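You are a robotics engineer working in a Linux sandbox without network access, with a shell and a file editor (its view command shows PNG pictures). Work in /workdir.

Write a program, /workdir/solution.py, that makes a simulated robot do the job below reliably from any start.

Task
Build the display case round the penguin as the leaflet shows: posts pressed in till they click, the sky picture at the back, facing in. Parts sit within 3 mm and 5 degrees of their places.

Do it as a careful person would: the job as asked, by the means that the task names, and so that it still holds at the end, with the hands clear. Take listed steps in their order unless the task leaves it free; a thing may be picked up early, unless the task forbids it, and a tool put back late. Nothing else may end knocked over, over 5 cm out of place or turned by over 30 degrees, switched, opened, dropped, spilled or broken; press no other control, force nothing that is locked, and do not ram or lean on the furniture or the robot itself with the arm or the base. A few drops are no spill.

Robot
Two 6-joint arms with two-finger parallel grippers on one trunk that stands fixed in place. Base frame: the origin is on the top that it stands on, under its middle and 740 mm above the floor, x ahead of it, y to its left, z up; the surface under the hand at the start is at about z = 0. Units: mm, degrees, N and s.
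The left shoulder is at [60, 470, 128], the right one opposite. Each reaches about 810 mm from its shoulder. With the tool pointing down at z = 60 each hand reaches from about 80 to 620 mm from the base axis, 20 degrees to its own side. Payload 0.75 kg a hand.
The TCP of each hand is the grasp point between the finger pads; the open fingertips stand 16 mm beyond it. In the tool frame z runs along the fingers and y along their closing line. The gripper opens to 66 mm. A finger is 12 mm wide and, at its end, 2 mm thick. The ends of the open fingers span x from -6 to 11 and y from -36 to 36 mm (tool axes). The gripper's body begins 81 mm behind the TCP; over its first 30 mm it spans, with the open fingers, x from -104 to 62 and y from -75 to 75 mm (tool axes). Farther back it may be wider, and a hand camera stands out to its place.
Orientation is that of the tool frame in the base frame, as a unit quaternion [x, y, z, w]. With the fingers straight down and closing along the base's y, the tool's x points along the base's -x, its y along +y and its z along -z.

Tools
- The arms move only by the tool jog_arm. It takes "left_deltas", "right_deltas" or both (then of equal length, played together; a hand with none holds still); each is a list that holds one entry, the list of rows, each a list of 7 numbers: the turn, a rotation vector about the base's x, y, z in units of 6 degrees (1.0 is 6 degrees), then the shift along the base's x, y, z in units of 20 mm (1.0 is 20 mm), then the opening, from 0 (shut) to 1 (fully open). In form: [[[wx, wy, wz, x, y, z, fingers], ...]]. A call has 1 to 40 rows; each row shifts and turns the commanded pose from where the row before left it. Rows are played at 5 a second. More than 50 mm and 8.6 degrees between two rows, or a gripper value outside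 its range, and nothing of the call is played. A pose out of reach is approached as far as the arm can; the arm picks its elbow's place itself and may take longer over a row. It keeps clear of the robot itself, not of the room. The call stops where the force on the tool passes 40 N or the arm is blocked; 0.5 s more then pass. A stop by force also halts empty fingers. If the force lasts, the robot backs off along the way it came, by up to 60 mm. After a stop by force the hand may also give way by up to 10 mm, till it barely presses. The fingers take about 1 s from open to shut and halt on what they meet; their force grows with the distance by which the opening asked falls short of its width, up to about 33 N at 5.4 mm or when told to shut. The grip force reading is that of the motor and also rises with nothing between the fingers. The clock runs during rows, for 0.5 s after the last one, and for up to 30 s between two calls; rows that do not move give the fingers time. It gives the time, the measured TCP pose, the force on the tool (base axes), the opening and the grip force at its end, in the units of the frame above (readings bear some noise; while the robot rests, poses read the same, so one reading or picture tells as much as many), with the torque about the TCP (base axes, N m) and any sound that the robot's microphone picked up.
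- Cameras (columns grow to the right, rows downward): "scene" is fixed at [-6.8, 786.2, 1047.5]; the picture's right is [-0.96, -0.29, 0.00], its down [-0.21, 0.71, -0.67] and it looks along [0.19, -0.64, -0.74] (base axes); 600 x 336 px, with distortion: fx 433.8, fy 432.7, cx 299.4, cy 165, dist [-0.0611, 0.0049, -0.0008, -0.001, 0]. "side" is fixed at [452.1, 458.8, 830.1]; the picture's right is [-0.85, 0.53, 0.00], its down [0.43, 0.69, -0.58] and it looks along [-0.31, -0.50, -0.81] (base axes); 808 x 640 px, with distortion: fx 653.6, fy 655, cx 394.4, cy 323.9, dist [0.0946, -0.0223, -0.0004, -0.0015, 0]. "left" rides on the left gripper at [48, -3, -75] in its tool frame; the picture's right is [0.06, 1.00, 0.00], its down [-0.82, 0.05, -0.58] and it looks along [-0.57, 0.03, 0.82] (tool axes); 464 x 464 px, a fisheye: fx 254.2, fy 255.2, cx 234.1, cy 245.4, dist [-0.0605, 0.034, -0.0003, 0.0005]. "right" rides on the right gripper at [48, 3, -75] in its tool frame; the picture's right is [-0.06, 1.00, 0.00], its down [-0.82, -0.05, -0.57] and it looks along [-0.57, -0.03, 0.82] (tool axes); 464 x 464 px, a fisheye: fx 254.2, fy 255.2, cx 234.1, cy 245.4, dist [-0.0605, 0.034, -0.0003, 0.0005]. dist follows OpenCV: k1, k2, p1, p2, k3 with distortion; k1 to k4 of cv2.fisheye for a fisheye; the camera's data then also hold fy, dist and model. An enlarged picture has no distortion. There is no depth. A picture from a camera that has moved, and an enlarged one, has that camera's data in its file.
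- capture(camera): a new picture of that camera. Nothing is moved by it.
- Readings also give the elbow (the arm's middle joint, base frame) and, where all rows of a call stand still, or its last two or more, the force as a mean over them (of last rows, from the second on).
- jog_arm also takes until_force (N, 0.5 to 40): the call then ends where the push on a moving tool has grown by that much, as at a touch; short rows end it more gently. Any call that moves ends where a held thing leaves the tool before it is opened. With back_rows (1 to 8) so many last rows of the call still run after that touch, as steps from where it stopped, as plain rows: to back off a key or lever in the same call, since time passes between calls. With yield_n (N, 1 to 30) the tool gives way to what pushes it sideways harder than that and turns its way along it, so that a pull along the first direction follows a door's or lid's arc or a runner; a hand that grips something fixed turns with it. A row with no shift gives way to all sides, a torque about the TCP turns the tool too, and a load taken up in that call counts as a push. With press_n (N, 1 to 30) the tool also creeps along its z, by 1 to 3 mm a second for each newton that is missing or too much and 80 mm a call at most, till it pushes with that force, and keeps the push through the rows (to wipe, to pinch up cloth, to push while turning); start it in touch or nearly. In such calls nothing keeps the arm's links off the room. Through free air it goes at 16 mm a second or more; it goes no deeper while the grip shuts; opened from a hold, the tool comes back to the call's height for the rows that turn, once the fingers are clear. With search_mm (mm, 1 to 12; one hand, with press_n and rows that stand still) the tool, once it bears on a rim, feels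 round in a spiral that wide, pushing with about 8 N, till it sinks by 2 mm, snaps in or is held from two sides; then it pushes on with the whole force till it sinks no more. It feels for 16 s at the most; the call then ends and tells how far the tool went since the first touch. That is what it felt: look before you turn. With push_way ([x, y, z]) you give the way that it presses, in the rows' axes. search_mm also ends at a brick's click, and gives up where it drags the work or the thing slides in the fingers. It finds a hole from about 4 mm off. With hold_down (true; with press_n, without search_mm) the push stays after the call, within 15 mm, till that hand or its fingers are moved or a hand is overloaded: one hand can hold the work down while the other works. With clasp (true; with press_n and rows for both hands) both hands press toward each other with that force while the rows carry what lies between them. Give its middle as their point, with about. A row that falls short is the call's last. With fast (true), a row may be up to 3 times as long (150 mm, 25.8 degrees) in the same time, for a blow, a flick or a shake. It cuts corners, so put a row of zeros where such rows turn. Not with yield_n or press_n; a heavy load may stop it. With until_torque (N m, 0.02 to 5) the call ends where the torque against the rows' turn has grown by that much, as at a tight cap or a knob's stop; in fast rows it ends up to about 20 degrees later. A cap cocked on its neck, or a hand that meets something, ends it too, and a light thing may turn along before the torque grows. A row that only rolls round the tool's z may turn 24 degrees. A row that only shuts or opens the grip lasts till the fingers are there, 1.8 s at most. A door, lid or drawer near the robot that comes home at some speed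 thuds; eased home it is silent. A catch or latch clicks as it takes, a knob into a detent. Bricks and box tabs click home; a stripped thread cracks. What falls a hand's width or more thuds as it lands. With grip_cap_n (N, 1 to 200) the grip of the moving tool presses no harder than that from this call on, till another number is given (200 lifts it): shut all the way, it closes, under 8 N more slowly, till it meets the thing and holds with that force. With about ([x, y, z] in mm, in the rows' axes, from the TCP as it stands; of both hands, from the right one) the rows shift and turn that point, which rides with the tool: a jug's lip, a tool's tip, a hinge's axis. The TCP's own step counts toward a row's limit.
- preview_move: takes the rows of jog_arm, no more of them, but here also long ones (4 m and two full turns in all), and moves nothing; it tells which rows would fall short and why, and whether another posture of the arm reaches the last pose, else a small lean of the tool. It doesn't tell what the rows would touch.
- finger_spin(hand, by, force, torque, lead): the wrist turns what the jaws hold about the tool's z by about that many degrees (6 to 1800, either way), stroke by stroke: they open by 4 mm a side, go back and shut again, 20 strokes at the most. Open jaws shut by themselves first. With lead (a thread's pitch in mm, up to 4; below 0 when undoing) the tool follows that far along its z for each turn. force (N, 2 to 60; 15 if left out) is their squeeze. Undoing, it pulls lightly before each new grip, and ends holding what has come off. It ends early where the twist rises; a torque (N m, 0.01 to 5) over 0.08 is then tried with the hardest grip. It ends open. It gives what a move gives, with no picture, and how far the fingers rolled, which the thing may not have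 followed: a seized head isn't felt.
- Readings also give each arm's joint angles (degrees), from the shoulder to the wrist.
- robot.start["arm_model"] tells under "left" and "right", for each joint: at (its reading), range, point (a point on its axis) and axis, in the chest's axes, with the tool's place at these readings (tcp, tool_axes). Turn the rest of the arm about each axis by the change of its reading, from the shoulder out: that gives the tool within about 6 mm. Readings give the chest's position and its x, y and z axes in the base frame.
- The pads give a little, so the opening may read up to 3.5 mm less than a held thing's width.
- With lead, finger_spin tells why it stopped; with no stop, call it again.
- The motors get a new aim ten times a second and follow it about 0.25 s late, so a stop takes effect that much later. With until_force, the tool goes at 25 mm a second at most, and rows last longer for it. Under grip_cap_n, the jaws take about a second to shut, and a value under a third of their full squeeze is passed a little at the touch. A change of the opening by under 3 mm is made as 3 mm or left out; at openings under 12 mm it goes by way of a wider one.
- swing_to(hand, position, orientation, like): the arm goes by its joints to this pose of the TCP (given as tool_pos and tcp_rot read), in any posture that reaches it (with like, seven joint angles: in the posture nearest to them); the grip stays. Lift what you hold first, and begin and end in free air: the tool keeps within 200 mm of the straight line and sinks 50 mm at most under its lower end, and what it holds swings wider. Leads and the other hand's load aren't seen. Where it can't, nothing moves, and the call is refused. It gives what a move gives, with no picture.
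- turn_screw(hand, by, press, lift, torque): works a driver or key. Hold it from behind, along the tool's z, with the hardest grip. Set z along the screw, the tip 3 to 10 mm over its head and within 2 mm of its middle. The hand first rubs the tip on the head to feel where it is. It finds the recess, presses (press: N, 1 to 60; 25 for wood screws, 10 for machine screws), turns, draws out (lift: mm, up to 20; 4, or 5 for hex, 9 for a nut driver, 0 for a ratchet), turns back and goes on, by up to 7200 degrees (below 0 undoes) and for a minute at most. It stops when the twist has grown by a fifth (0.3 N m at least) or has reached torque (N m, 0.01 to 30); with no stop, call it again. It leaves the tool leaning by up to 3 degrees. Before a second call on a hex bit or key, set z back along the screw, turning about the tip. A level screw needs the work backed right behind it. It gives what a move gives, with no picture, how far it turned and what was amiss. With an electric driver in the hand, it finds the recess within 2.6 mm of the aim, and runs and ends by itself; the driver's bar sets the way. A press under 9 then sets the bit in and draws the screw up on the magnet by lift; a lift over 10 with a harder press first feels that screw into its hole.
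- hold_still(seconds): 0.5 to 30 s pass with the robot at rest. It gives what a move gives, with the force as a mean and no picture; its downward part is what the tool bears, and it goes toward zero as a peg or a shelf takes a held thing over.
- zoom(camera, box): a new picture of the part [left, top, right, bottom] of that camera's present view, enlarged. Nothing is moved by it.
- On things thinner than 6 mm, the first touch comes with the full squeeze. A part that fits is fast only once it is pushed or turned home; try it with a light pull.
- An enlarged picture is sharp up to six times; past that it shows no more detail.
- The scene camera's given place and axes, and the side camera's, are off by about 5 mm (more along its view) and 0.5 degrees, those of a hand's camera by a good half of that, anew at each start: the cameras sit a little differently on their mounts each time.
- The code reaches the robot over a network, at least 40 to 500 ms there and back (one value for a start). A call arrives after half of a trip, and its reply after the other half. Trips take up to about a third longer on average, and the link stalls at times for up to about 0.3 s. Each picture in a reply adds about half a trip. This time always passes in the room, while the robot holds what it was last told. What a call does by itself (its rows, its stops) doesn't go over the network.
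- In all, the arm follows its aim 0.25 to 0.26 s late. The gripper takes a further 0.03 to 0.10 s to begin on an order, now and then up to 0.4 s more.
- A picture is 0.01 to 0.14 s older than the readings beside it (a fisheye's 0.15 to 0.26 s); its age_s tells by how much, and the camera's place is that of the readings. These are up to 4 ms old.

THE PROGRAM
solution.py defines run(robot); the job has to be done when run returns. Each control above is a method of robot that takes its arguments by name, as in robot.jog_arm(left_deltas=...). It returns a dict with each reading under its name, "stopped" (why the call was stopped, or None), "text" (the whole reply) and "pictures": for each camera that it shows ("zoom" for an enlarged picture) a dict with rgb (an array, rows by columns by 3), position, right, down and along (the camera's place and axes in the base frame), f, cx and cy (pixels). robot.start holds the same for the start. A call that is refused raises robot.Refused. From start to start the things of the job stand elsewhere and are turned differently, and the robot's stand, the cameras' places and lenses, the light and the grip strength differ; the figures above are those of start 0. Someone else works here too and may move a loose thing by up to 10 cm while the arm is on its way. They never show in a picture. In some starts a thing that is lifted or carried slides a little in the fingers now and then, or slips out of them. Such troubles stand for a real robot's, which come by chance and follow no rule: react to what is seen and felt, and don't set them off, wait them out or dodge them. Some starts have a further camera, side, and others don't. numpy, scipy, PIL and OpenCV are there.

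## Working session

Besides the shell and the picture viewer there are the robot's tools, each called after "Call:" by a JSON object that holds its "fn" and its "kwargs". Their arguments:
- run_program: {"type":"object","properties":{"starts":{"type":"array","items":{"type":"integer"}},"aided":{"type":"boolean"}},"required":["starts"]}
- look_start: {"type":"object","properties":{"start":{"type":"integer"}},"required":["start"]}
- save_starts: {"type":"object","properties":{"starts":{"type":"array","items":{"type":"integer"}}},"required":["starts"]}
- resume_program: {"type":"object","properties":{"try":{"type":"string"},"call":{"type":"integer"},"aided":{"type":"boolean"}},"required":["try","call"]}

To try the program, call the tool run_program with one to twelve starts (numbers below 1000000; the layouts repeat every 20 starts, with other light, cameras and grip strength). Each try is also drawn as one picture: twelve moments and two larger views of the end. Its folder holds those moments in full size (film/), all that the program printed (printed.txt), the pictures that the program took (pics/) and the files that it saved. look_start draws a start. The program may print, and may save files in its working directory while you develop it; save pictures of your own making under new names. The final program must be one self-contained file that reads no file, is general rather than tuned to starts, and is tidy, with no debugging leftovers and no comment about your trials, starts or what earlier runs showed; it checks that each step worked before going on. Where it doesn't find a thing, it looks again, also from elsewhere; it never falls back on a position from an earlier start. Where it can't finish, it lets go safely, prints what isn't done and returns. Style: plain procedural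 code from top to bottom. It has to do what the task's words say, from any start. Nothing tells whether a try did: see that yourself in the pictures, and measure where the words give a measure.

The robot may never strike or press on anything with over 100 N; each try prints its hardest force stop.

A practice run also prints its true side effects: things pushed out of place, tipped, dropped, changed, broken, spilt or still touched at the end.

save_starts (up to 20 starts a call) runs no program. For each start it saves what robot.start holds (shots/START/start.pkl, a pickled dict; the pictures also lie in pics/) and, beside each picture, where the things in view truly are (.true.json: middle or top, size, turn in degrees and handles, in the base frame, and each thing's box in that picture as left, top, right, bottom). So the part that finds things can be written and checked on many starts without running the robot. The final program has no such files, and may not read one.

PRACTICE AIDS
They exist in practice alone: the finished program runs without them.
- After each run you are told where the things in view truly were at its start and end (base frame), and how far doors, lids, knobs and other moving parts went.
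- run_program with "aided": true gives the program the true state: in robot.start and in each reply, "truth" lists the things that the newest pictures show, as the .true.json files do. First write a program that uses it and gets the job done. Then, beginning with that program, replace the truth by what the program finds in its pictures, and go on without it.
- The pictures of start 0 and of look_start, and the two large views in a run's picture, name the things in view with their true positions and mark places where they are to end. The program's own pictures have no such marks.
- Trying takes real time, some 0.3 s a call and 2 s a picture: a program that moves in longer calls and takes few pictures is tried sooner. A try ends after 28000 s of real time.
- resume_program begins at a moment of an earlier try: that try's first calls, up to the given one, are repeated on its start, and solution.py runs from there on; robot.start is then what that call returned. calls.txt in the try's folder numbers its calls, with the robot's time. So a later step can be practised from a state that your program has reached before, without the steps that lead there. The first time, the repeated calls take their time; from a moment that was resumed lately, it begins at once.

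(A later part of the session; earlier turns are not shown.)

```bash
cd /workdir/src; ls -la; wc -l *.py; cat mk; ls ../dev | head -100; ls ../runs | tail -15
```

```text
total 140
drwxr-xr-x 6 agent agent  4096 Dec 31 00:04 .
drwxr-xr-x 8 agent agent  4096 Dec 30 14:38 ..
-rw-r--r-- 1 agent agent 20846 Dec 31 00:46 a_base.py
-rw-r--r-- 1 agent agent 12705 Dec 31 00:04 b_arm.py
-rw-r--r-- 1 agent agent  7976 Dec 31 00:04 c_posts.py
-rw-r--r-- 1 agent agent 10710 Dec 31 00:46 d_panes.py
-rw-r--r-- 1 agent agent  5164 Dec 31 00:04 e_lid.py
-rw-r--r-- 1 agent agent  2801 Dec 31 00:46 f_job.py
-rwxr-xr-x 1 agent agent   390 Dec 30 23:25 mk
drwxr-xr-x 2 agent agent  4096 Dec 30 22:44 old1
drwxr-xr-x 2 agent agent  4096 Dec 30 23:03 old2
drwxr-xr-x 2 agent agent  4096 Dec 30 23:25 old3
drwxr-xr-x 2 agent agent  4096 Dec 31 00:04 old4
-rw-r--r-- 1 agent agent  2816 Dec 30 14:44 x1.py
-rw-r--r-- 1 agent agent  2357 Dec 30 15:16 x2.py
-rw-r--r-- 1 agent agent   560 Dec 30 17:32 x3.py
-rw-r--r-- 1 agent agent   872 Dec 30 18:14 x4.py
-rw-r--r-- 1 agent agent   424 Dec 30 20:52 x5.py
-rw-r--r-- 1 agent agent  1396 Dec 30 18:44 x6.py
-rw-r--r-- 1 agent agent   169 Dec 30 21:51 x7.py
-rw-r--r-- 1 agent agent  1058 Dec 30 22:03 x8.py
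-rw-r--r-- 1 agent agent   897 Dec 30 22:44 x9.py
-rw-r--r-- 1 agent agent  2088 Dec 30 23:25 z_debug.py
  433 a_base.py
  304 b_arm.py
  201 c_posts.py
  240 d_panes.py
  137 e_lid.py
   77 f_job.py
   74 x1.py
   74 x2.py
   14 x3.py
   22 x4.py
   12 x5.py
   28 x6.py
    6 x7.py
   27 x8.py
   23 x9.py
   65 z_debug.py
 1737 total
#!/bin/bash
# mk [extra.py] : debug build ; mk final : stripped build
cd /workdir/src
if [ "$1" = final ]; then cat a_base.py b_arm.py c_posts.py d_panes.py e_lid.py f_job.py | grep -vE '^\s*(say|tell|note|trace|record)\(|# debug$' > ../solution.py
else cat a_base.py b_arm.py c_posts.py d_panes.py e_lid.py f_job.py z_debug.py $1 > ../solution.py; fi
python3 ../dev/lint.py ../solution.py
common.py
e10.py
e9.py
ed.py
entry.py
k1.py
k2.py
kin.py
lib0.py
lint.py
m_left.png
m_right.png
m_scene.png
m_side.png
mont.py
nm.py
o71.txt
o73.pkl
o74.pkl
o77.npy
o81.pkl
o84.pkl
poses006.pkl
poses007.pkl
poses6.pkl
r1.py
sm
sv
t.png
t1.py
t10.py
t11.py
t12.py
t13.py
t14.py
t15.py
t16.py
t17.py
t18.py
t19.py
t2.py
t20.py
t21.py
t22.py
t23.py
t24.py
t25.py
t26.py
t27.py
t28.py
t29.py
t3.py
t30.py
t31.py
t32.py
t4.py
t40.py
t41.py
t42.py
t43.py
t44.py
t45.py
t46.py
t47.py
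t48.py
t5.py
t50.py
t51.py
t52.py
t53.py
t54.py
t55.py
t56.py
t57.py
t58.py
t59.py
t6.py
t60.py
t61.py
t62.py
t63.py
t64.py
t65.py
t66.py
t67.py
t7.py
t70.py
t71.py
t72.py
t73.py
t74.py
t75.py
t76.py
t77.py
t78.py
t79.py
t80.py
t81.py
t82.py
t83.py
029_start228
029_start229
029_start232
030_start203
030_start205
030_start215
030_start222
030_start223
030_start224
030_start226
030_start227
030_start233
030_start234
030_start236
030_start237
```

```bash
cd /workdir/src; cat a_base.py
```

```text
"""Builds the display case round the penguin: four posts, the sky pane, three clear panes, the lid.

The joint readings are too coarse for fits this close, so the hands' cameras steer. The work board's
grid tells each hand where it is, and while one hand holds a part, the other watches from the side.
"""
from contextlib import suppress
from types import SimpleNamespace

import cv2
import numpy as np
from scipy.ndimage import gaussian_filter1d
from scipy.spatial.transform import Rotation

# The kit, in mm, in the work board's frame: origin on the table under the plinth's middle,
# x toward the case's back, z up. A box is (x0, y0, z0, x1, y1, z1).
BOARD = (-130, -340, 0, 170, 340, 9)
PLINTH = (-66, -66, 9, 66, 66, 31)
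PENGUIN = (-28, -32, 31, 26, 32, 98)
POST_RACK = (60, 103, 9, 100, 312, 25)
RACKED_POSTS = [(80, y) for y in (290, 235, 180, 125)]
RACKED_PANES = [(x, -215) for x in (95, 35, -25, -85)]
RAILS = [(x - 12, y - 45, 9, x + 12, y + 45, 31) for x, y in RACKED_PANES]
CROSS_BARS = [(-85, y - 6, 9, 95, y + 6, 13) for y in (-249, -181)]
SOCKETS = [(52, -52), (-52, -52), (-52, 52), (52, 52)]
SET_POSTS = [(x - 8, y - 8, 31, x + 8, y + 8, 141) for x, y in SOCKETS]
TINT = (120, 142, 132)


class Trouble(Exception):
    """A step did not work."""


# ---------------------------------------------------------------- frames

def frame(at=(0, 0, 0), turn=(0, 0, 0)):
    """A 4 x 4 pose from a place and a rotation vector in radians."""
    pose = np.eye(4)
    pose[:3, :3] = cv2.Rodrigues(np.array(turn, float))[0]
    pose[:3, 3] = at
    return pose


def shift(x=0, y=0, z=0):
    return frame((x, y, z))


def spin(x=0, y=0, z=0):
    return frame(turn=np.radians([x, y, z]))


def inverse(pose):
    back = np.eye(4)
    back[:3, :3] = pose[:3, :3].T
    back[:3, 3] = -pose[:3, :3].T @ pose[:3, 3]
    return back


def apply(pose, points):
    return np.asarray(points, float) @ pose[:3, :3].T + pose[:3, 3]


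def gap(goal, pose):
    """The turn (radians) and the shift that take pose to goal."""
    turn = Rotation.from_matrix(goal[:3, :3] @ pose[:3, :3].T).as_rotvec()
    return np.r_[turn, goal[:3, 3] - pose[:3, 3]]


def aim(at, heading, tilt):
    """A tool pose whose fingers lean by tilt from straight down toward the heading."""
    return shift(*at) @ spin(z=heading) @ spin(y=180 - tilt)


def yaw_of(pose):
    return np.degrees(np.arctan2(pose[1, 0], pose[0, 0]))


# ---------------------------------------------------------------- pictures

def project(view, points):
    """Pixels of points given in the camera's axes."""
    if view.dist is None:
        scale = 1 / np.maximum(points[..., 2], 1e-3)
    else:
        radius = np.hypot(points[..., 0], points[..., 1]) + 1e-9
        angle = np.arctan2(radius, points[..., 2])
        scale = angle * np.polyval([*view.dist[::-1], 1], angle ** 2) / radius
    return points[..., :2] * scale[..., None] * view.focal + view.centre


def pixels_of(view, points):
    return project(view, apply(inverse(view.pose), points))


def make_view(picture):
    pose = shift(*picture["position"])
    axes = np.c_[picture["right"], picture["down"], picture["along"]]
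    pose[:3, :3] = Rotation.from_matrix(axes).as_matrix()
    return SimpleNamespace(
        image=np.asarray(picture["rgb"], np.float32), pose=pose, given=pose,
        focal=np.array([picture["f"], picture.get("fy", picture["f"])]),
        centre=np.array([picture["cx"], picture["cy"]]) - 0.5,
        dist=picture["dist"] if picture.get("model") == "fisheye" else None)


def sample(image, pixels):
    rows = pixels.reshape(len(pixels), -1, 2).astype(np.float32)
    parts = [cv2.remap(image, rows[i:i + 30000], None, cv2.INTER_LINEAR)
             for i in range(0, len(rows), 30000)]
    return np.concatenate(parts).reshape(pixels.shape[:-1] + image.shape[2:])


def smooth(view):
    return cv2.GaussianBlur(view.image, (0, 0), 0.8)


def blueness(rgb):
    return (rgb[..., 2] - rgb[..., 0]) / (rgb[..., 2] + rgb[..., 0] + 10)


# ---------------------------------------------------------------- fitting edge models
# A model is a list of (kind, edges). Each edge piece is three vectors: its middle, half of its
# length, and the way across it from the thing to its surroundings.

def edge(start, end, outward, step):
    start, end = np.array(start, float), np.array(end, float)
    count = max(1, round(np.linalg.norm(end - start) / step))
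    middles = start + (np.arange(count)[:, None] + 0.5) / count * (end - start)
    return np.stack(np.broadcast_arrays(middles, (end - start) * 0.4 / count, np.array(outward, float)), 1)


def rim(x0, y0, x1, y1, z, step):
    return np.concatenate([edge((x0, y0, z), (x1, y0, z), (0, -1, 0), step),
                           edge((x0, y1, z), (x1, y1, z), (0, 1, 0), step),
                           edge((x0, y0, z), (x0, y1, z), (-1, 0, 0), step),
                           edge((x1, y0, z), (x1, y1, z), (1, 0, 0), step)])


def outline(box, eye, step, radius=0.0):
    """The edges that bound a box with rounded edges as seen from eye."""
    corners = np.array(box, float).reshape(2, 3)
    pieces = [np.zeros((0, 3, 3))]
    for along in range(3):
        i, j = (along + 1) % 3, (along + 2) % 3
        for side_i, side_j in ((-1, -1), (-1, 1), (1, -1), (1, 1)):
            start = corners[0].copy()
            start[i], start[j] = corners[int(side_i > 0), i], corners[int(side_j > 0), j]
            sight = eye - start
            if (sight[i] * side_i > 0) == (sight[j] * side_j > 0):
                continue
            outward = np.zeros(3)
            outward[i], outward[j] = side_i * abs(sight[j]), side_j * abs(sight[i])
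            outward /= np.linalg.norm(outward)
            start[[i, j]] -= radius * np.array([side_i, side_j])
            start += radius * outward
            end = start.copy()
            end[along] = corners[1, along]
            pieces.append(edge(start, end, outward, step))
    return np.concatenate(pieces)


def hidden(points, eye, boxes, margin=0.0):
    """Which points have one of the boxes between them and the eye."""
    boxes = np.array(boxes, float)
    sight = eye - points
    sight = np.where(np.abs(sight) < 1e-6, 1e-6, sight)
    low = (boxes[:, None, :3] - margin - points) / sight
    high = (boxes[:, None, 3:] + margin - points) / sight
    enter, leave = np.minimum(low, high).max(2), np.maximum(low, high).min(2)
    return ((leave > np.maximum(enter, 0)) & (enter < 1)).any(0)


def match(view, pose, kind, edges, reach):
    """Looks across each edge piece for its like in the picture, up to reach mm away.

    Gives the pieces' places, how their pixels move with them, the offsets found in pixels
    (nan for none), the pixels per mm and which pieces could have been seen.
    """
    to_camera = inverse(view.pose) @ pose
    points = apply(to_camera, edges[:, 0])
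    pixels = project(view, points)
    inside = ((points[:, 2] > 0.3 * np.linalg.norm(points, axis=1)) & (pixels > 3).all(1)
              & (pixels < np.array(view.image.shape[1::-1]) - 4).all(1))
    if not inside.any():
        return None
    edges, points, pixels = edges[inside], points[inside], pixels[inside]
    slope = np.stack([project(view, points + 0.01 * axis) - pixels for axis in to_camera[:3, :3].T], 2) * 100
    along = np.einsum("nij,nj->ni", slope, edges[:, 1])
    across = along[:, ::-1] * [-1, 1] / (np.linalg.norm(along, axis=1)[:, None] + 1e-9)
    scale = np.einsum("ni,nij,nj->n", across, slope, edges[:, 2])
    across, scale = across * np.sign(scale)[:, None], np.abs(scale)
    pitch = scale * reach / 12 if kind == "grid" else np.maximum(scale * reach / 12, 0.25)
    steps = np.arange(-16.0, 17)
    probes = (pixels[:, None, None] + (pitch[:, None] * steps)[:, :, None, None] * across[:, None, None]
              + np.linspace(-1, 1, 7)[:, None] * along[:, None, None])
    profile = sample(view.image, probes).mean(2)
    level = profile.mean((1, 2))[:, None] + 10
    lit = cv2.erode(profile.max(2), np.ones((1, 9))) > (40 if kind in ("grid", "on blue") else -1)
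    seen = lit[:, 16]
    if kind == "grid":
        seen = seen & (blueness(profile)[:, 6:-6].min(1) > 0.03) & (scale > 0.55)
        bend = gaussian_filter1d(profile[..., :2].mean(2), 2.2, axis=1, order=2, mode="nearest")
        strength, need = -12 * bend / level * seen[:, None], 0.008
    else:
        rise = 5 * gaussian_filter1d(profile, 2, axis=1, order=1, mode="nearest") / level[..., None]
        untinted = gaussian_filter1d(profile, 2, axis=1, mode="nearest") - TINT
        untinted /= np.linalg.norm(untinted, axis=2, keepdims=True) + 1
        strength, need = {"on blue": (rise[..., 2] - rise[..., 0], 0.06),
                          "tinted": ((rise * untinted).sum(2), 4 / level),
                          "walnut": (rise[..., 2], 0.1),
                          "dark": (rise.mean(2), 0.06),
                          "any": (np.linalg.norm(rise, axis=2), 5 / level)}[kind]
    before, here, after = strength[:, :-2], strength[:, 1:-1], strength[:, 2:]
    peak = (here > before) & (here >= after) & (here > need) & lit[:, 1:-1]
    best = np.where(peak, here * np.exp(-0.5 * (steps[1:-1] / 9) ** 2), 0).argmax(1)
    before, here, after = (part[np.arange(len(best)), best] for part in (before, here, after))
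    offset = (steps[best + 1] + 0.5 * (before - after) / (before - 2 * here + after - 1e-12)) * pitch
    offset[~peak.any(1)] = np.nan
    response = np.einsum("ni,nij->nj", across, slope) @ pose[:3, :3].T
    return apply(pose, edges[:, 0]), response, offset, scale, seen, np.c_[pixels, across]


def fit(pose, views, model, pivot, spread, reaches):
    """Moves a model from pose till its edges lie on those in the views.

    spread tells how far it may move, in its own axes: three turns about the pivot in degrees and
    three shifts in mm. The result tells for edges and grid lines how many were found in place
    and what share that is.
    """
    prior, axes = pose, np.kron(np.eye(2), pose[:3, :3])
    firmness = axes @ np.diag((np.repeat([np.degrees(1), 1], 3) / spread) ** 2) @ axes.T
    for reach in reaches:
        found = [(kind, match(view, pose, kind, edges, min(reach, 4.5) if kind == "grid" else reach), view)
                 for view in views for kind, edges in model(apply(inverse(pose), view.pose[:3, 3]), reach)]
        found = [entry for entry in found if entry[1] is not None]
        if not found:
            return SimpleNamespace(pose=pose, edges=0, edge_share=0, lines=0, line_share=0)
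        points, response, offset, scale, seen = (np.concatenate([entry[1][k] for entry in found]) for k in range(5))
        grid = np.concatenate([np.full(len(entry[1][0]), entry[0] == "grid") for entry in found])
        hit = ~np.isnan(offset)
        jacobian = np.c_[np.cross(points - pivot, response), response][hit]
        noise = np.hypot(np.where(grid, 0.2, 0.45), np.where(grid, 0.12, 0.15) * scale)[hit]
        moved = gap(pose @ inverse(prior) @ shift(*pivot), shift(*pivot))
        step = np.zeros(6)
        for slack in (0.5, 0.3, 0.18, 0.1, 0.06, 0.06):
            width = np.hypot(noise, slack * reach * scale[hit])
            weight = (1 + ((offset[hit] - jacobian @ step) / width / 2) ** 2) ** -2 / width ** 2
            normal = jacobian.T @ (jacobian * weight[:, None]) + firmness
            step = np.linalg.solve(normal, jacobian.T @ (weight * offset[hit]) - firmness @ moved)
        pose = frame(pivot + step[3:], step[:3]) @ shift(*-np.asarray(pivot)) @ pose
    good = hit.copy()
    good[hit] = np.abs(offset[hit] - jacobian @ step) < 2.5 * noise
    return SimpleNamespace(
        pose=pose,
        found=found,  # debug
        edges=(good & ~grid).sum(), edge_share=(good & ~grid).sum() / max(1, (seen & ~grid).sum()),
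        lines=(good & grid).sum(), line_share=(good & grid).sum() / max(1, (seen & grid).sum()))


def change_of(view, before):
    """How much each pixel differs, from 0 to 1, between two pictures taken from one place.
    Colour counts for more than brightness, which exposure and shadows change."""
    ratio = np.log((smooth(view) + 20) / (smooth(before) + 20))
    ratio -= np.median(ratio[before.image.mean(2) > 70], axis=0)
    brightness = ratio.mean(2, keepdims=True)
    return np.tanh(np.linalg.norm(ratio - 0.85 * brightness, axis=2) ** 2 / 0.06 ** 2)


def likeness(view, points):
    """How much each pixel has the colour that these points show, from 0 to 1."""
    ratio = np.log(smooth(view) + 20)
    ratio -= np.median(sample(ratio, pixels_of(view, points)), axis=0)
    brightness = ratio.mean(2, keepdims=True)
    return np.exp(-np.linalg.norm(ratio - 0.9 * brightness, axis=2) ** 2 / 0.14 ** 2)


def find_slid(pose, tool, model, marked, asides):
    """Where a held part has slid and swung to in the fingers, and how clearly it shows there,
    from 0 to 1.

    marked pairs views with images that are 1 where the part may be and 0 elsewhere. asides are
    the shifts to try across the fingers.
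    """
    ahead = np.cross(tool[:3, 1], (0, 0, 1))
    shifts = np.array([along * ahead + aside * tool[:3, 1] + (0, 0, up)
                       for along in range(-8, 9) for aside in asides for up in range(-26, 9)])
    outlines = [model(apply(inverse(pose), view.pose[:3, 3]), 0)[0][1] for view, _ in marked]
    guesses = []
    for swing in range(-14, 15):
        swung = tool @ spin(y=swing) @ inverse(tool) @ pose
        scores = -0.002 * (np.linalg.norm(shifts, axis=1) + abs(swing))
        for (view, mark), edges in zip(marked, outlines):
            level = edges[:, 1, 2] == 0
            weights = 0.25 / np.where(level, level.sum(), (~level).sum())
            for way in (-3, -1.2, 1.2, 3):
                points = apply(swung, edges[:, 0] + way * edges[:, 2]) + shifts[:, None]
                scores -= np.sign(way) * sample(mark, pixels_of(view, points)) @ weights
        guesses.append((shift(*shifts[scores.argmax()]) @ swung, scores.max() / len(marked)))
    return max(guesses, key=lambda guess: guess[1])


def square_guesses(view, height, count):
    """The likeliest poses of a walnut square, 132 mm wide, whose top is at this height."""
    steps = np.arange(-450.0, 451, 3)
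    grid = np.stack(np.meshgrid(steps, steps, [0], indexing="ij"), -1)[:, :, 0]
    image = smooth(view)
    guesses = []
    for yaw in range(-44, 45, 4):
        plane = shift(*view.pose[:2, 3], height) @ spin(z=yaw)
        red, green, blue = np.moveaxis(sample(image, pixels_of(view, apply(plane, grid))), 2, 0)
        brown = np.clip((red - green) / (red + green + 20) / 0.06, 0, 1)
        scores = 2 * cv2.blur(brown, (40, 40))
        for axis, line in ((0, (42, 1)), (1, (1, 42))):
            for side in (1, -1):
                rise = np.tanh(3 * np.log((np.roll(blue, -2 * side, axis) + 20) / (blue + 20))) * brown
                scores += np.roll(cv2.blur(rise, line), -21 * side, axis)
        for _ in range(count):
            best = np.unravel_index(scores.argmax(), scores.shape)
            guesses.append((scores[best], plane @ shift(*grid[best])))
            scores[np.linalg.norm(grid - grid[best], axis=2) < 60] = 0
    chosen = []
    for _, pose in sorted(guesses, key=lambda guess: -guess[0]):
        if all(np.linalg.norm(gap(pose, other)[3:]) > 30 for other in chosen):
            chosen.append(pose)
    return chosen[:count]


# ---------------------------------------------------------------- the board and the fingers

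GRID = np.concatenate([edge((x, -330, 9), (x, 330, 9), (1, 0, 0), 10) for x in range(-120, 161, 10)]
                      + [edge((-120, y, 9), (160, y, 9), (0, 1, 0), 10) for y in range(-330, 331, 10)])
GRID[:, 1] *= 0.75
FINGER = [((9.6, -1.6, 13.9), (11.7, 15.3, -9.5), (0.7, 0, 0.7)),
          ((-3.5, 0.25, 14), (-20.7, 5.1, -34.5), (0, -1, 0)),
          ((6, 0, 16.4), (-1, 0, 16.4), (0, -1, 0))]


def plinth_edges(eye):
    """The plinth's outline in the case's frame, but for the foot of a side that is barely in sight."""
    edges = outline(PLINTH, eye, 8, 0.6)
    beyond = ((eye - edges[:, 0]) * np.sign(edges[:, 0]) * (np.abs(edges[:, 1]) < 0.1))[:, :2].sum(1)
    edges = edges[(edges[:, 0, 2] > 11) | (beyond > 0.35 * eye[2])]
    return edges[~hidden(edges[:, 0] + 1.5 * edges[:, 2], eye, [PLINTH, PENGUIN])]


def board_model(case):
    """The board's rim, racks and grid lines, with the plinth standing at case."""
    wood = [POST_RACK, *RAILS]

    def model(eye, reach):
        case_eye = apply(inverse(case), eye)

        def in_sight(edges, offset, margin):
            points = edges[:, 0] + offset * edges[:, 2]
            return edges[~(hidden(points, eye, wood + CROSS_BARS, margin)
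                           | hidden(apply(inverse(case), points), case_eye, [PLINTH, PENGUIN], margin))]

        plinth = plinth_edges(case_eye) @ case[:3, :3].T
        plinth[:, 0] += case[:3, 3]
        edges = np.concatenate([rim(*BOARD[:2], *BOARD[3:], 8) * [[1], [1], [-1]]]
                               + [outline(box, eye, 8, 0.6) for box in wood])
        return [("on blue", in_sight(edges, 1.5, 0)),
                ("grid", in_sight(GRID, 0, 2)) if reach < 5 else ("walnut", in_sight(plinth, 1.5, 0))]

    return model


def board_guesses(view, edges, span, count):
    """The likeliest poses of the board, judged by where the picture is blue and where not."""
    blue = np.clip((blueness(view.image) - 0.04) / 0.08, -1, 1) * (view.image.max(2) > 50)
    blue = cv2.GaussianBlur(blue.astype(np.float32), (0, 0), 1)
    eye = view.pose[:3, 3]
    points = np.concatenate([edges[:, 0] + way * edges[:, 2] for way in (-9, -4, 4, 9)])
    weights = np.repeat([-1, -1, 1, 1], len(edges)) / np.linalg.norm(points - eye, axis=1)
    steps = np.linspace(-span, span, 2 * round(span / 6) + 1)
    shifts = np.stack(np.meshgrid(steps, steps, [-10, 0, 10]), -1).reshape(-1, 3)
    guesses = []
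    for yaw in (-8, -4, 0, 4, 8):
        turned = shift(*eye) @ spin(z=yaw) @ shift(*-eye)
        scores = np.concatenate([sample(blue, pixels_of(view, apply(turned, points) + part[:, None])) @ weights
                                 for part in np.array_split(shifts, len(shifts) // 500 + 1)])
        for _ in range(2):
            best = shifts[scores.argmax()]
            guesses.append((scores.max(), shift(*best) @ turned))
            scores[np.linalg.norm((shifts - best)[:, :2], axis=1) < 14] = -np.inf
    return [pose for _, pose in sorted(guesses, key=lambda guess: -guess[0])[:count]]


def board_found(view, model, result):
    """Whether the grid and the edges fit, and the edges better than they would one square further on.
    Less proof will do where the board was expected, and no grid where the edges leave no doubt."""
    eye = apply(inverse(result.pose), view.pose[:3, 3])
    need, lead = (0.75, 0) if np.linalg.norm((eye - view.pose[:3, 3])[:2]) < 4 else (1, 5)
    if min(result.lines / 100, result.line_share / 0.25, result.edges / 40, result.edge_share / 0.4) < need:
        if result.edges < 90 or result.edge_share < 0.75:
            return False
        lead = 10
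    parts = model(eye, 10)
    for axis in np.eye(3)[:2]:
        counts = []
        for step in (0, 10, -10):
            found = [match(view, result.pose @ shift(*axis * step), kind, edges[np.abs(edges[:, 1] @ axis) < 1], 3)
                     for kind, edges in parts]
            counts.append(sum(((np.abs(each[2]) < 0.7 + each[3]) & (each[3] > 0.4)).sum() for each in found if each))
        if counts[0] - max(counts[1:]) < lead:
            return False
    return True


def find_board(view, case, span):
    """Where the board is in the frame that the view's pose is given in; None if it isn't seen."""
    eye, model = view.pose[:3, 3], board_model(case)
    spread, wide = (4, 4, 4, 10, 10, 10), (20, 14, 8, 5, 4, 3, 2)
    if span == 0:
        for reaches in ((7, 5, 4, 2), wide):
            result = fit(np.eye(4), [view], model, eye, spread, reaches)
            if board_found(view, model, result):
                return result
    edges = np.concatenate([edges for _, edges in model(eye, 10)])[::2]
    results = [fit(guess, [view], model, eye, spread, wide) for guess in board_guesses(view, edges, max(span, 42), 4)]
    result = max(results, key=lambda each: each.edges * each.edge_share * (each.line_share + 0.1))
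    return result if board_found(view, model, result) else None


def finger_model(width):
    """The outline of the finger ends in the tool's frame."""
    pieces = []
    for side in (1, -1):
        mirror = np.array([1, side, 1])
        for start, end, outward in FINGER:
            pieces.append(edge((np.array(start) + [0, width / 2, 0]) * mirror,
                               (np.array(end) + [0, width / 2, 0]) * mirror, outward * mirror, 3))
    edges = np.concatenate(pieces)
    return lambda eye, reach: [("dark", edges)]
```

```bash
cd /workdir/src; cat b_arm.py c_posts.py
```

```text
# ---------------------------------------------------------------- the arms
# A hand's true pose in the board's frame is its joint readings, corrected by what its camera
# last saw, run through the arm's model. Moves place the held part, or the TCP of an empty hand.
# A hand's origin is the pose that its part was taken from, and None while it is empty.

JOINTS = [0, 1, 3, 4, 5, 6]
DOWN = (0, 0, -1)
EMPTY = 0.7
FRICTION = np.radians([0.17, 0.75, 0.4, 0.2, 0.25, 0.18])
STIFFNESS = 1000 * np.array([100, 190, 300, 50, 100, 15])


def forward(hand, angles):
    """The tool's pose at these joint angles, and how it moves with each of them."""
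    chain, axes, points = np.eye(4), [], []
    for axis, point, turn in zip(hand.axes, hand.points, angles - hand.zero):
        axes.append(chain[:3, :3] @ axis)
        points.append(apply(chain, point))
        chain = chain @ frame(point, axis * turn) @ shift(*-point)
    tool = chain @ hand.tool
    return tool, np.c_[axes, np.cross(axes, tool[:3, 3] - points)].T


def backward(hand, pose):
    """The joint angles, near the present ones, that put the tool at this pose."""
    angles = hand.angles.copy()
    for _ in range(40):
        tool, jacobian = forward(hand, angles)
        step = np.linalg.solve(jacobian, gap(pose, tool))
        angles += step * min(1, 0.3 / (np.abs(step).max() + 1e-12))
        if np.abs(step).max() < 1e-6:
            return angles
    raise Trouble(f"a place is out of the {hand.name} hand's reach")


def read_pose(reply, name):
    pose = shift(*reply[name + "_tool_pos"])
    pose[:3, :3] = Rotation.from_quat(reply[name + "_tcp_rot"]).as_matrix()
    return pose


def listen(hand, reply):
    hand.kit.clicked |= "snap" in str(reply.get("heard"))


def take_readings(hand, reply):
    hand.angles = np.radians(reply[hand.name + "_joint angles"])[JOINTS]
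    hand.angles = backward(hand, read_pose(reply, hand.name))
    hand.width = reply[hand.name + "_gripper_width"]
    hand.force = np.array(reply[hand.name + "_wrist_force"])
    listen(hand, reply)
    record(hand, reply)


def make_hand(robot, name, kit):
    start = robot.start
    model, chest = start["arm_model"][name], np.array(start["chest position"])
    tool = shift(*(model["tcp"] + chest))
    tool[:3, :3] = Rotation.from_matrix(np.transpose(model["tool_axes"])).as_matrix()
    axes = np.array(model["axis"])[JOINTS]
    hand = SimpleNamespace(
        robot=robot, name=name, side=1 if name == "left" else -1, kit=kit,
        tool=tool, zero=np.radians(model["at"])[JOINTS],
        axes=axes / np.linalg.norm(axes, axis=1)[:, None], points=np.array(model["point"])[JOINTS] + chest,
        mount=inverse(read_pose(start, name)) @ make_view(start["pictures"][name]).given,
        shoulder=np.array(model["point"][1]) + chest, board=shift(300), error=np.zeros(6), sag=np.zeros(6),
        opening=1.0, held=np.eye(4), origin=None)
    take_readings(hand, start)
    hand.command = hand.angles.copy()
    return hand


def tool_of(hand):
    return inverse(hand.board) @ forward(hand, hand.angles + hand.error)[0]


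def pose_of(hand):
    return tool_of(hand) @ hand.held


def angles_for(hand, pose):
    return backward(hand, hand.board @ pose @ inverse(hand.held)) - hand.error


def stretch(hand, tool):
    """How far the wrist is from the shoulder with the tool at this pose."""
    return np.linalg.norm(apply(hand.board @ tool, (0, 0, -200)) - hand.shoulder)


def play(hand, rows):
    """Plays rows of (turn in radians, shift in mm); tells whether nothing stopped them."""
    rows = [[*map(float, np.degrees(row[:3]) / 6), *map(float, row[3:] / 20), hand.opening] for row in rows]
    reply = hand.robot.jog_arm(**{hand.name + "_deltas": [rows]})
    take_readings(hand, reply)
    if reply["stopped"]:
        take_readings(hand, hand.robot.hold_still(seconds=1))
        hand.command = hand.angles + hand.sag
    if hand.origin is not None and hand.width < EMPTY:
        release(hand, 40)
        raise Trouble(f"a part has slipped out of the {hand.name} hand")
    return not reply["stopped"]


def drive(hand, command, speed=60, rest=0):
    """Takes the motors' aim to these joint angles along a straight line; tells whether it got there."""
    way = gap(forward(hand, command)[0], forward(hand, hand.command)[0])
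    span = max(np.linalg.norm(way[3:]), 250 * np.linalg.norm(way[:3]))
    count = max(2, int(np.ceil(5 * span / speed)))
    shares = np.ones(count) if count < 5 else np.r_[0.4, 0.8, np.ones(count - 3), 0.7, 0.4, 0.2]
    rows = [way * share / shares.sum() for share in shares] + [np.zeros(6)] * rest
    hand.command = command
    return all(play(hand, rows[first:first + 40]) for first in range(0, len(rows), 40))


def move(hand, goal, speed=150):
    """Goes through free air in one stroke, allowing for the joints' sag and friction."""
    angles = angles_for(hand, goal)
    push = np.clip(2 * (angles - hand.angles), -FRICTION, FRICTION)
    if not drive(hand, angles + hand.sag + push, speed, rest=1):
        raise Trouble(f"the {hand.name} hand was stopped on its way")
    lag = hand.command - hand.angles
    hand.sag = np.clip(hand.sag + np.clip(lag - hand.sag - push, -FRICTION / 2, FRICTION / 2),
                       lag - FRICTION, lag + FRICTION)


def nudge(hand, by, turn=(0, 0, 0), point=(0, 0, 0)):
    """Shifts the motors' aim and turns it about a point of the held part.

    The shoulder has much friction, so its aim jumps most of that when it has to turn back.
    """
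    aimed = inverse(hand.board) @ forward(hand, hand.command + hand.error)[0] @ hand.held
    place = apply(aimed, point)
    command = angles_for(hand, frame(place + by, turn) @ shift(*-place) @ aimed)
    wish = command[1] - hand.command[1]
    if abs(wish) > 0.001:
        slack = np.sign(wish) * (command - hand.angles - hand.sag)[1]
        command[1] += np.sign(wish) * max(0, 0.85 * FRICTION[1] - slack)
    drive(hand, command)
    if hand.force[2] < 3.5:
        lag = hand.command - hand.angles
        hand.sag = np.clip(hand.sag, lag - FRICTION, lag + FRICTION)


def miss_of(hand, goal, point=(0, 0, 0)):
    """The turn still worth making and the shift that a point of the part lacks to its goal."""
    miss = gap(goal @ shift(*point), pose_of(hand) @ shift(*point))
    return miss[:3] - np.clip(miss[:3], -0.004, 0.004), miss[3:]


def glide(hand, goal, way, stride=2.5, point=(0, 0, 0), limit=6):
    """Creeps along a way to the goal, steering all the while; tells whether it got there.

    Joints that keep turning one way follow small corrections, while joints at rest stick.
    It gives up where the hand is borne up by more than limit newtons, or stays behind its aim.
    """
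    way = np.array(way) / np.linalg.norm(way)
    ahead, load = 0, 0
    turn, miss = miss_of(hand, goal, point)
    while miss @ way > 0.6:
        before = miss @ way
        step = min(stride, max(1.2, 0.45 * before))
        aside = 0.5 * (miss - before * way)
        nudge(hand, step * way + aside * min(1, step / (np.linalg.norm(aside) + 1e-9)), 0.5 * turn, point)
        turn, miss = miss_of(hand, goal, point)
        ahead = max(0, ahead + step - (before - miss @ way))
        load = 0.3 * load + 0.7 * hand.force[2]
        trace("glide", hand, goal, point, ahead)
        if load > limit or ahead > 25:
            return False
    return True


def bear_down(hand, angles, force, point=(0, 0, 0)):
    """Aims the soft joints so that, from these angles, a point of the part pushes straight down."""
    tool, jacobian = forward(hand, angles)
    push = np.array([0, 0, -force])
    lever = tool[:3, :3] @ apply(hand.held, point)
    drive(hand, angles + hand.sag + jacobian.T @ np.r_[np.cross(lever, push), push] / STIFFNESS)


def peck(hand, goal, point, tries):
    """Glides a point of the part down to its goal. While it lands on a rim, it eases off and
    aims at the next of the tries, which are sideways shifts. Tells whether it got there."""
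    for x, y in tries:
        if glide(hand, goal @ shift(x, y), DOWN, 1.6, point, 5):
            return True
        say("peck")
        bear_down(hand, hand.angles, 0)
        nudge(hand, (0, 0, 4))
    return False


def grip(hand, width, rows):
    hand.opening = width / 66
    play(hand, [np.zeros(6)] * rows)


def clasp(hand, part, hold, width):
    """Shuts the fingers on a part of this pose and width; tells whether they hold it."""
    grip(hand, 0, 4)
    trace("taken", hand, part @ hold, (0, 0, 0), hand.reply[hand.name + "_grasp_force"])
    if not max(EMPTY, width - 3.5) < hand.width < width + 1.5:
        grip(hand, width + 24, 4)
        return False
    hand.held, hand.origin = inverse(hold), tool_of(hand) @ inverse(hold)
    return True


def release(hand, width):
    hand.held, hand.origin = np.eye(4), None
    grip(hand, width, 4)


def snapshot(hand):
    reply = hand.robot.capture(camera=hand.name)
    listen(hand, reply)
    view = make_view(reply["pictures"][hand.name])
    view.pose = tool_of(hand) @ hand.mount
    return view


def close_up(hand, view, points):
    """An enlarged picture of these points, taken from where view was."""
    pixels = pixels_of(view, points)
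    size = np.array(view.image.shape[1::-1])
    half = min(max(np.ptp(pixels, axis=0).max() / 2 + 8, size.min() / 12), size.min() / 2 - 1)
    middle = np.clip((pixels.min(0) + pixels.max(0)) / 2, half, size - half)
    box = [int(round(side)) for side in (*(middle - half), *(middle + half))]
    enlarged = make_view(hand.robot.zoom(camera=hand.name, box=box)["pictures"]["zoom"])
    enlarged.pose = view.pose @ inverse(view.given) @ enlarged.given
    return enlarged


def sight_board(hand, spans):
    """A view that shows the board, and the board's fit in it. The board is sought as far afield as
    each of the spans in turn, and the hand rises and draws back after each picture that fails."""
    for span in spans:
        view = snapshot(hand)
        board = find_board(view, hand.kit.case, span)
        if board is not None:
            return view, board
        say("LOST", span)
        note("lost", hand, view)
        move(hand, shift(z=25) @ pose_of(hand), 60)
        move(hand, shift(*-40 * view.pose[:2, 2]) @ pose_of(hand), 60)
    raise Trouble(f"the {hand.name} hand's camera does not see the board")


def look(hand, *details):
    """Takes a picture, and a close-up of each set of points, and learns from the board in them
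    where the hand truly is. Gives the views."""
    wide, board = sight_board(hand, (0, 108, 108))
    views, eye = [wide, *(close_up(hand, wide, points) for points in details)], wide.pose[:3, 3]
    if details:
        board = fit(board.pose, views, board_model(hand.kit.case), eye, (1, 1, 1, 3, 3, 3), (2, 1.5))
    for view in views:
        view.pose = inverse(board.pose) @ view.pose
    moved = (eye - wide.pose[:3, 3])[:2]
    if np.linalg.norm(moved) > 40:
        say("BOARD MOVED", moved)
        for each in hand.kit.hands:
            each.board = each.board @ shift(*moved)
    hand.error = backward(hand, hand.board @ wide.pose @ inverse(hand.mount)) - hand.angles
    for view in views:  # debug
        note("look", hand, view, board)
    return views


def calibrate(hand):
    """Finds how the camera sits beside the fingers and where the board lies."""
    move(hand, aim((0, 160 * hand.side, 240), 0, 0))
    for _ in range(5):
        view = snapshot(hand)
        view.pose = hand.mount
        fingers = fit(np.eye(4), [view], finger_model(hand.width), np.zeros(3), (0.3, 0.3, 0.3, 4, 4, 4),
                      (8, 8, 6, 4, 3, 2, 1.5))
        say("fingers", round(fingers.edge_share, 2))
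        if fingers.edge_share >= 0.75:
            break
        move(hand, shift(-15, 25 * hand.side, 10) @ pose_of(hand))
    else:
        raise Trouble(f"the {hand.name} hand's camera does not make out its fingers")
    hand.mount = inverse(fingers.pose) @ hand.mount
    view, board = sight_board(hand, (108, 108, 156, 156))
    note("calibrate", hand, view, board)
    camera = inverse(board.pose) @ view.pose
    x, y, _ = (hand.board @ view.pose)[:3, 3] - camera[:3, 3]
    hand.board = shift(x, y)
    hand.error = backward(hand, hand.board @ camera @ inverse(hand.mount)) - hand.angles


def park(hand):
    """Rises and goes to the hand's own side. From there an empty hand overlooks the case."""
    spot = np.array([0, 230 * hand.side, 275])
    rise = spot[2] - tool_of(hand)[2, 3]
    if rise > 0:
        move(hand, shift(z=rise) @ pose_of(hand), 80)
    if hand.origin is None:
        grip(hand, 66, 1)
        move(hand, aim(spot, -90 * hand.side, 10))
    else:
        move(hand, shift(*spot - tool_of(hand)[:3, 3]) @ pose_of(hand))


# ---------------------------------------------------------------- the plinth

def watch(hand, place, heading):
    """Sends an empty hand to look down at a place on the case from its own side."""
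    move(hand, shift(*apply(hand.kit.case, place)) @ spin(z=-heading * hand.side) @ aim((-135, 0, 85), 0, 38))


def fit_plinth(guess, *views):
    result = fit(guess, views, lambda eye, reach: [("walnut", plinth_edges(eye))], guess[:3, 3],
                 (0.01, 0.01, 5, 5, 5, 0.01), (14, 10, 6, 4, 2.5, 1.5)[2 * (len(views) - 1):])
    tell("case", result, guess)
    return result


def find_case(hand):
    """Seeks the plinth, which stands loose, all round its last place; tells whether it is seen."""
    kit = hand.kit
    view = look(hand)[0]
    guesses = [kit.case] + [guess @ shift(z=-31) for guess in square_guesses(view, 31, 5)]
    results = [fit_plinth(guess, view) for guess in guesses if np.linalg.norm(gap(guess, kit.case)[3:]) < 120]
    result = max(results, key=lambda each: each.edges * each.edge_share)
    if result.edges < 20 or result.edge_share < 0.5:
        return False
    kit.case = result.pose
    return True


def see_case(hand, *points):
    """Follows small shifts of the plinth. Gives a close-up of it and of the points."""
    kit = hand.kit
    corners = apply(kit.case, [(x, y, z) for x in (-70, 70) for y in (-70, 70) for z in (9, 70)])
    view = look(hand, [*corners, *points])[1]
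    result = fit_plinth(kit.case, view)
    if result.edges < 15 or result.edge_share < 0.55:
        raise Trouble("the plinth is not to be seen")
    kit.case = result.pose
    return view


# ---------------------------------------------------------------- the posts
# A post's frame has its origin in the middle of its foot.

POST_HOLD = aim((0, 0, 95), -90, 42) @ shift(z=-10)
POST_LEAN = spin(x=-4.5, y=-4.5)
POST_SHAFT = [(x, y, z) for x in (-5.5, 5.5) for y in (-5.5, 5.5) for z in range(50, 73, 2)]


def post_model(eye, reach):
    """The lower part of a post: its outline and, if one faces the eye, a groove."""
    body = outline((-8, -8, 0, 8, 8, 124), eye, 4, 0.5)
    bearing = np.degrees(np.arctan2(eye[1], eye[0]))
    facing = 90 * round(bearing / 90)
    groove = np.concatenate([edge((8, 2.2 * side, 16), (8, 2.2 * side, 72), (0, side, 0), 8) for side in (1, -1)])
    model = [("any", body[body[:, 0, 2] < 72])]
    return model + [("dark", groove @ spin(z=facing)[:3, :3].T)] * int(abs(bearing - facing) < 15)


def see_held_post(hand, other):
    """Finds, from both hands' cameras, how the post sits in the fingers; tells whether it could."""
    ends = [(0, 0, -25), (0, 0, 75)]
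    views = [see_case(other, *apply(pose_of(hand), ends)), look(hand, apply(pose_of(hand), ends))[1]]
    hand.kit.case = fit_plinth(hand.kit.case, *views).pose
    tool = tool_of(hand)
    gripped = tool @ inverse(POST_HOLD)
    marked = [(view, likeness(view, apply(gripped, POST_SHAFT))) for view in views]
    guess, clearness = find_slid(gripped, tool, post_model, marked, (-3, -1.5, 0, 1.5, 3))
    result = fit(guess, views, post_model, apply(guess, (0, 0, 90)), (1.5, 0.5, 0.4, 0.4, 1.5, 1.5), (3, 2, 1.2, 0.8))
    tell(f"post {clearness:.2f}", result, gripped)
    note("post", hand, None, result)
    if clearness < 0.4 or result.edge_share < 0.65:
        return False
    hand.held = inverse(tool) @ result.pose
    return True


def take_post(hand, place):
    post = shift(*place, 9)
    hold = post @ POST_HOLD
    for _ in range(3):
        move(hand, shift(0, 30, 80) @ hold)
        look(hand)
        grip(hand, 40, 1)
        move(hand, shift(0, 20, 24) @ hold, 80)
        look(hand)
        glide(hand, hold, (0, -20, -24), 6)
        grip(hand, 14, 4)
        if clasp(hand, post, POST_HOLD, 16):
            move(hand, shift(z=35) @ post, 40)
            move(hand, shift(z=152) @ post)
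            return
    raise Trouble("a post is not in its rack")


def enter_socket(hand, socket):
    """Dips the low corner of a leaning post into the socket and slides it, barely pressing, into
    the socket's corner, where the foot drops in; tells whether it did."""
    above = socket @ shift(1.3, -0.9, 0) @ POST_LEAN
    if np.linalg.norm(miss_of(hand, above)[1][:2]) > 5:
        return False
    glide(hand, above, DOWN, 3, limit=5)
    for _ in range(12):
        turn, miss = miss_of(hand, socket @ shift(-0.3, 0.7, 0) @ POST_LEAN)
        if miss[2] > 3:
            return glide(hand, socket @ shift(0.3, 0.2, -7) @ POST_LEAN, DOWN, 1.6, limit=9)
        nudge(hand, (*0.6 * miss[:2], np.clip(0.3 * (hand.force[2] - 5.5), -1, 0.6)), 0.3 * turn)
        trace("slide", hand, socket @ POST_LEAN)
    return False


def press_post(hand, socket):
    """Sets an entered post upright and presses it down till it clicks or slides in the fingers."""
    for _ in range(8):
        turn, miss = miss_of(hand, socket)
        if np.abs(turn).max() < 0.008:
            break
        nudge(hand, np.array([0, 0, -1.0 if miss[2] < 11 else 0]), 0.6 * turn)
        trace("right", hand, socket)
    for force in range(6, 37, 3):
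        upright = shift(*-miss_of(hand, socket)[1]) @ socket
        bear_down(hand, angles_for(hand, upright), force)
        trace("press", hand, socket, (0, 0, 0), force)
        if hand.kit.clicked or miss_of(hand, socket)[1][2] > 17 or hand.force[2] > 32:
            break
    bear_down(hand, hand.angles, 0)


def press_from_above(hand, socket):
    """Presses a post with the fingertips on either side of its peg."""
    tips = (0, 0, 16)
    on_top = socket @ aim((0, 0, 110), -90, 25) @ shift(z=-16)
    move(hand, shift(z=45) @ on_top, 80)
    grip(hand, 10, 5)
    look(hand)
    glide(hand, shift(z=-3) @ on_top, DOWN, 3, tips, 4)
    for force in range(9, 37, 3):
        bear_down(hand, hand.angles, force, tips)
        trace("top", hand, on_top, tips, force)
        if hand.kit.clicked or hand.force[2] > 32:
            break
    bear_down(hand, hand.angles, 0)
    move(hand, shift(0, 20, 60) @ pose_of(hand), 80)


def stands_in(hand, other, socket):
    """Whether the held post is seen to stand in the socket."""
    if not see_held_post(hand, other):
        return False
    x, y, z = (inverse(hand.kit.case @ socket) @ pose_of(hand))[:3, 3]
    return np.hypot(x, y) < 2.5 and z < -5


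def set_post(hand, other, socket):
    """Puts the held post in a socket, presses it down and lets go."""
    kit = hand.kit
    move(hand, kit.case @ shift(socket[0, 3], max(socket[1, 3], 0), 161))
    see_case(other)
    look(hand)
    for _ in range(4):
        move(hand, kit.case @ socket @ shift(z=42) @ POST_LEAN, 100)
        if not see_held_post(hand, other):
            say("NOT SEEN")
            move(other, shift(z=15) @ pose_of(other))
            continue
        glide(hand, kit.case @ socket @ shift(1.3, -0.9, 15) @ POST_LEAN, DOWN, 5)
        if see_held_post(hand, other) and enter_socket(hand, kit.case @ socket):
            with suppress(Trouble):
                press_post(hand, kit.case @ socket)
            if kit.clicked or hand.origin is None or stands_in(hand, other, socket):
                break
        say("NOT IN")
    else:
        raise Trouble("a post does not go into its socket")
    say("clicked", kit.clicked)
    release(hand, 40)
    move(hand, shift(0, 20, 90) @ pose_of(hand), 80)


def watch_socket(hand, socket):
    x, y, _ = socket[:3, 3]
    watch(hand, (x, y, 120), 105 if x > 0 and y > 0 else 62)


def fit_post(left, right, place, socket):
    say("POST", socket[:2, 3])
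    watch_socket(right, socket)
    if left.origin is None:
        left.kit.clicked = False
        take_post(left, place)
    set_post(left, right, socket)


def check_post(left, right, socket):
    """Makes sure that a post has clicked."""
    if not left.kit.clicked:
        watch_socket(right, socket)
        see_case(right)
        press_from_above(left, left.kit.case @ socket)
    if not left.kit.clicked:
        raise Trouble("a post does not click")
```

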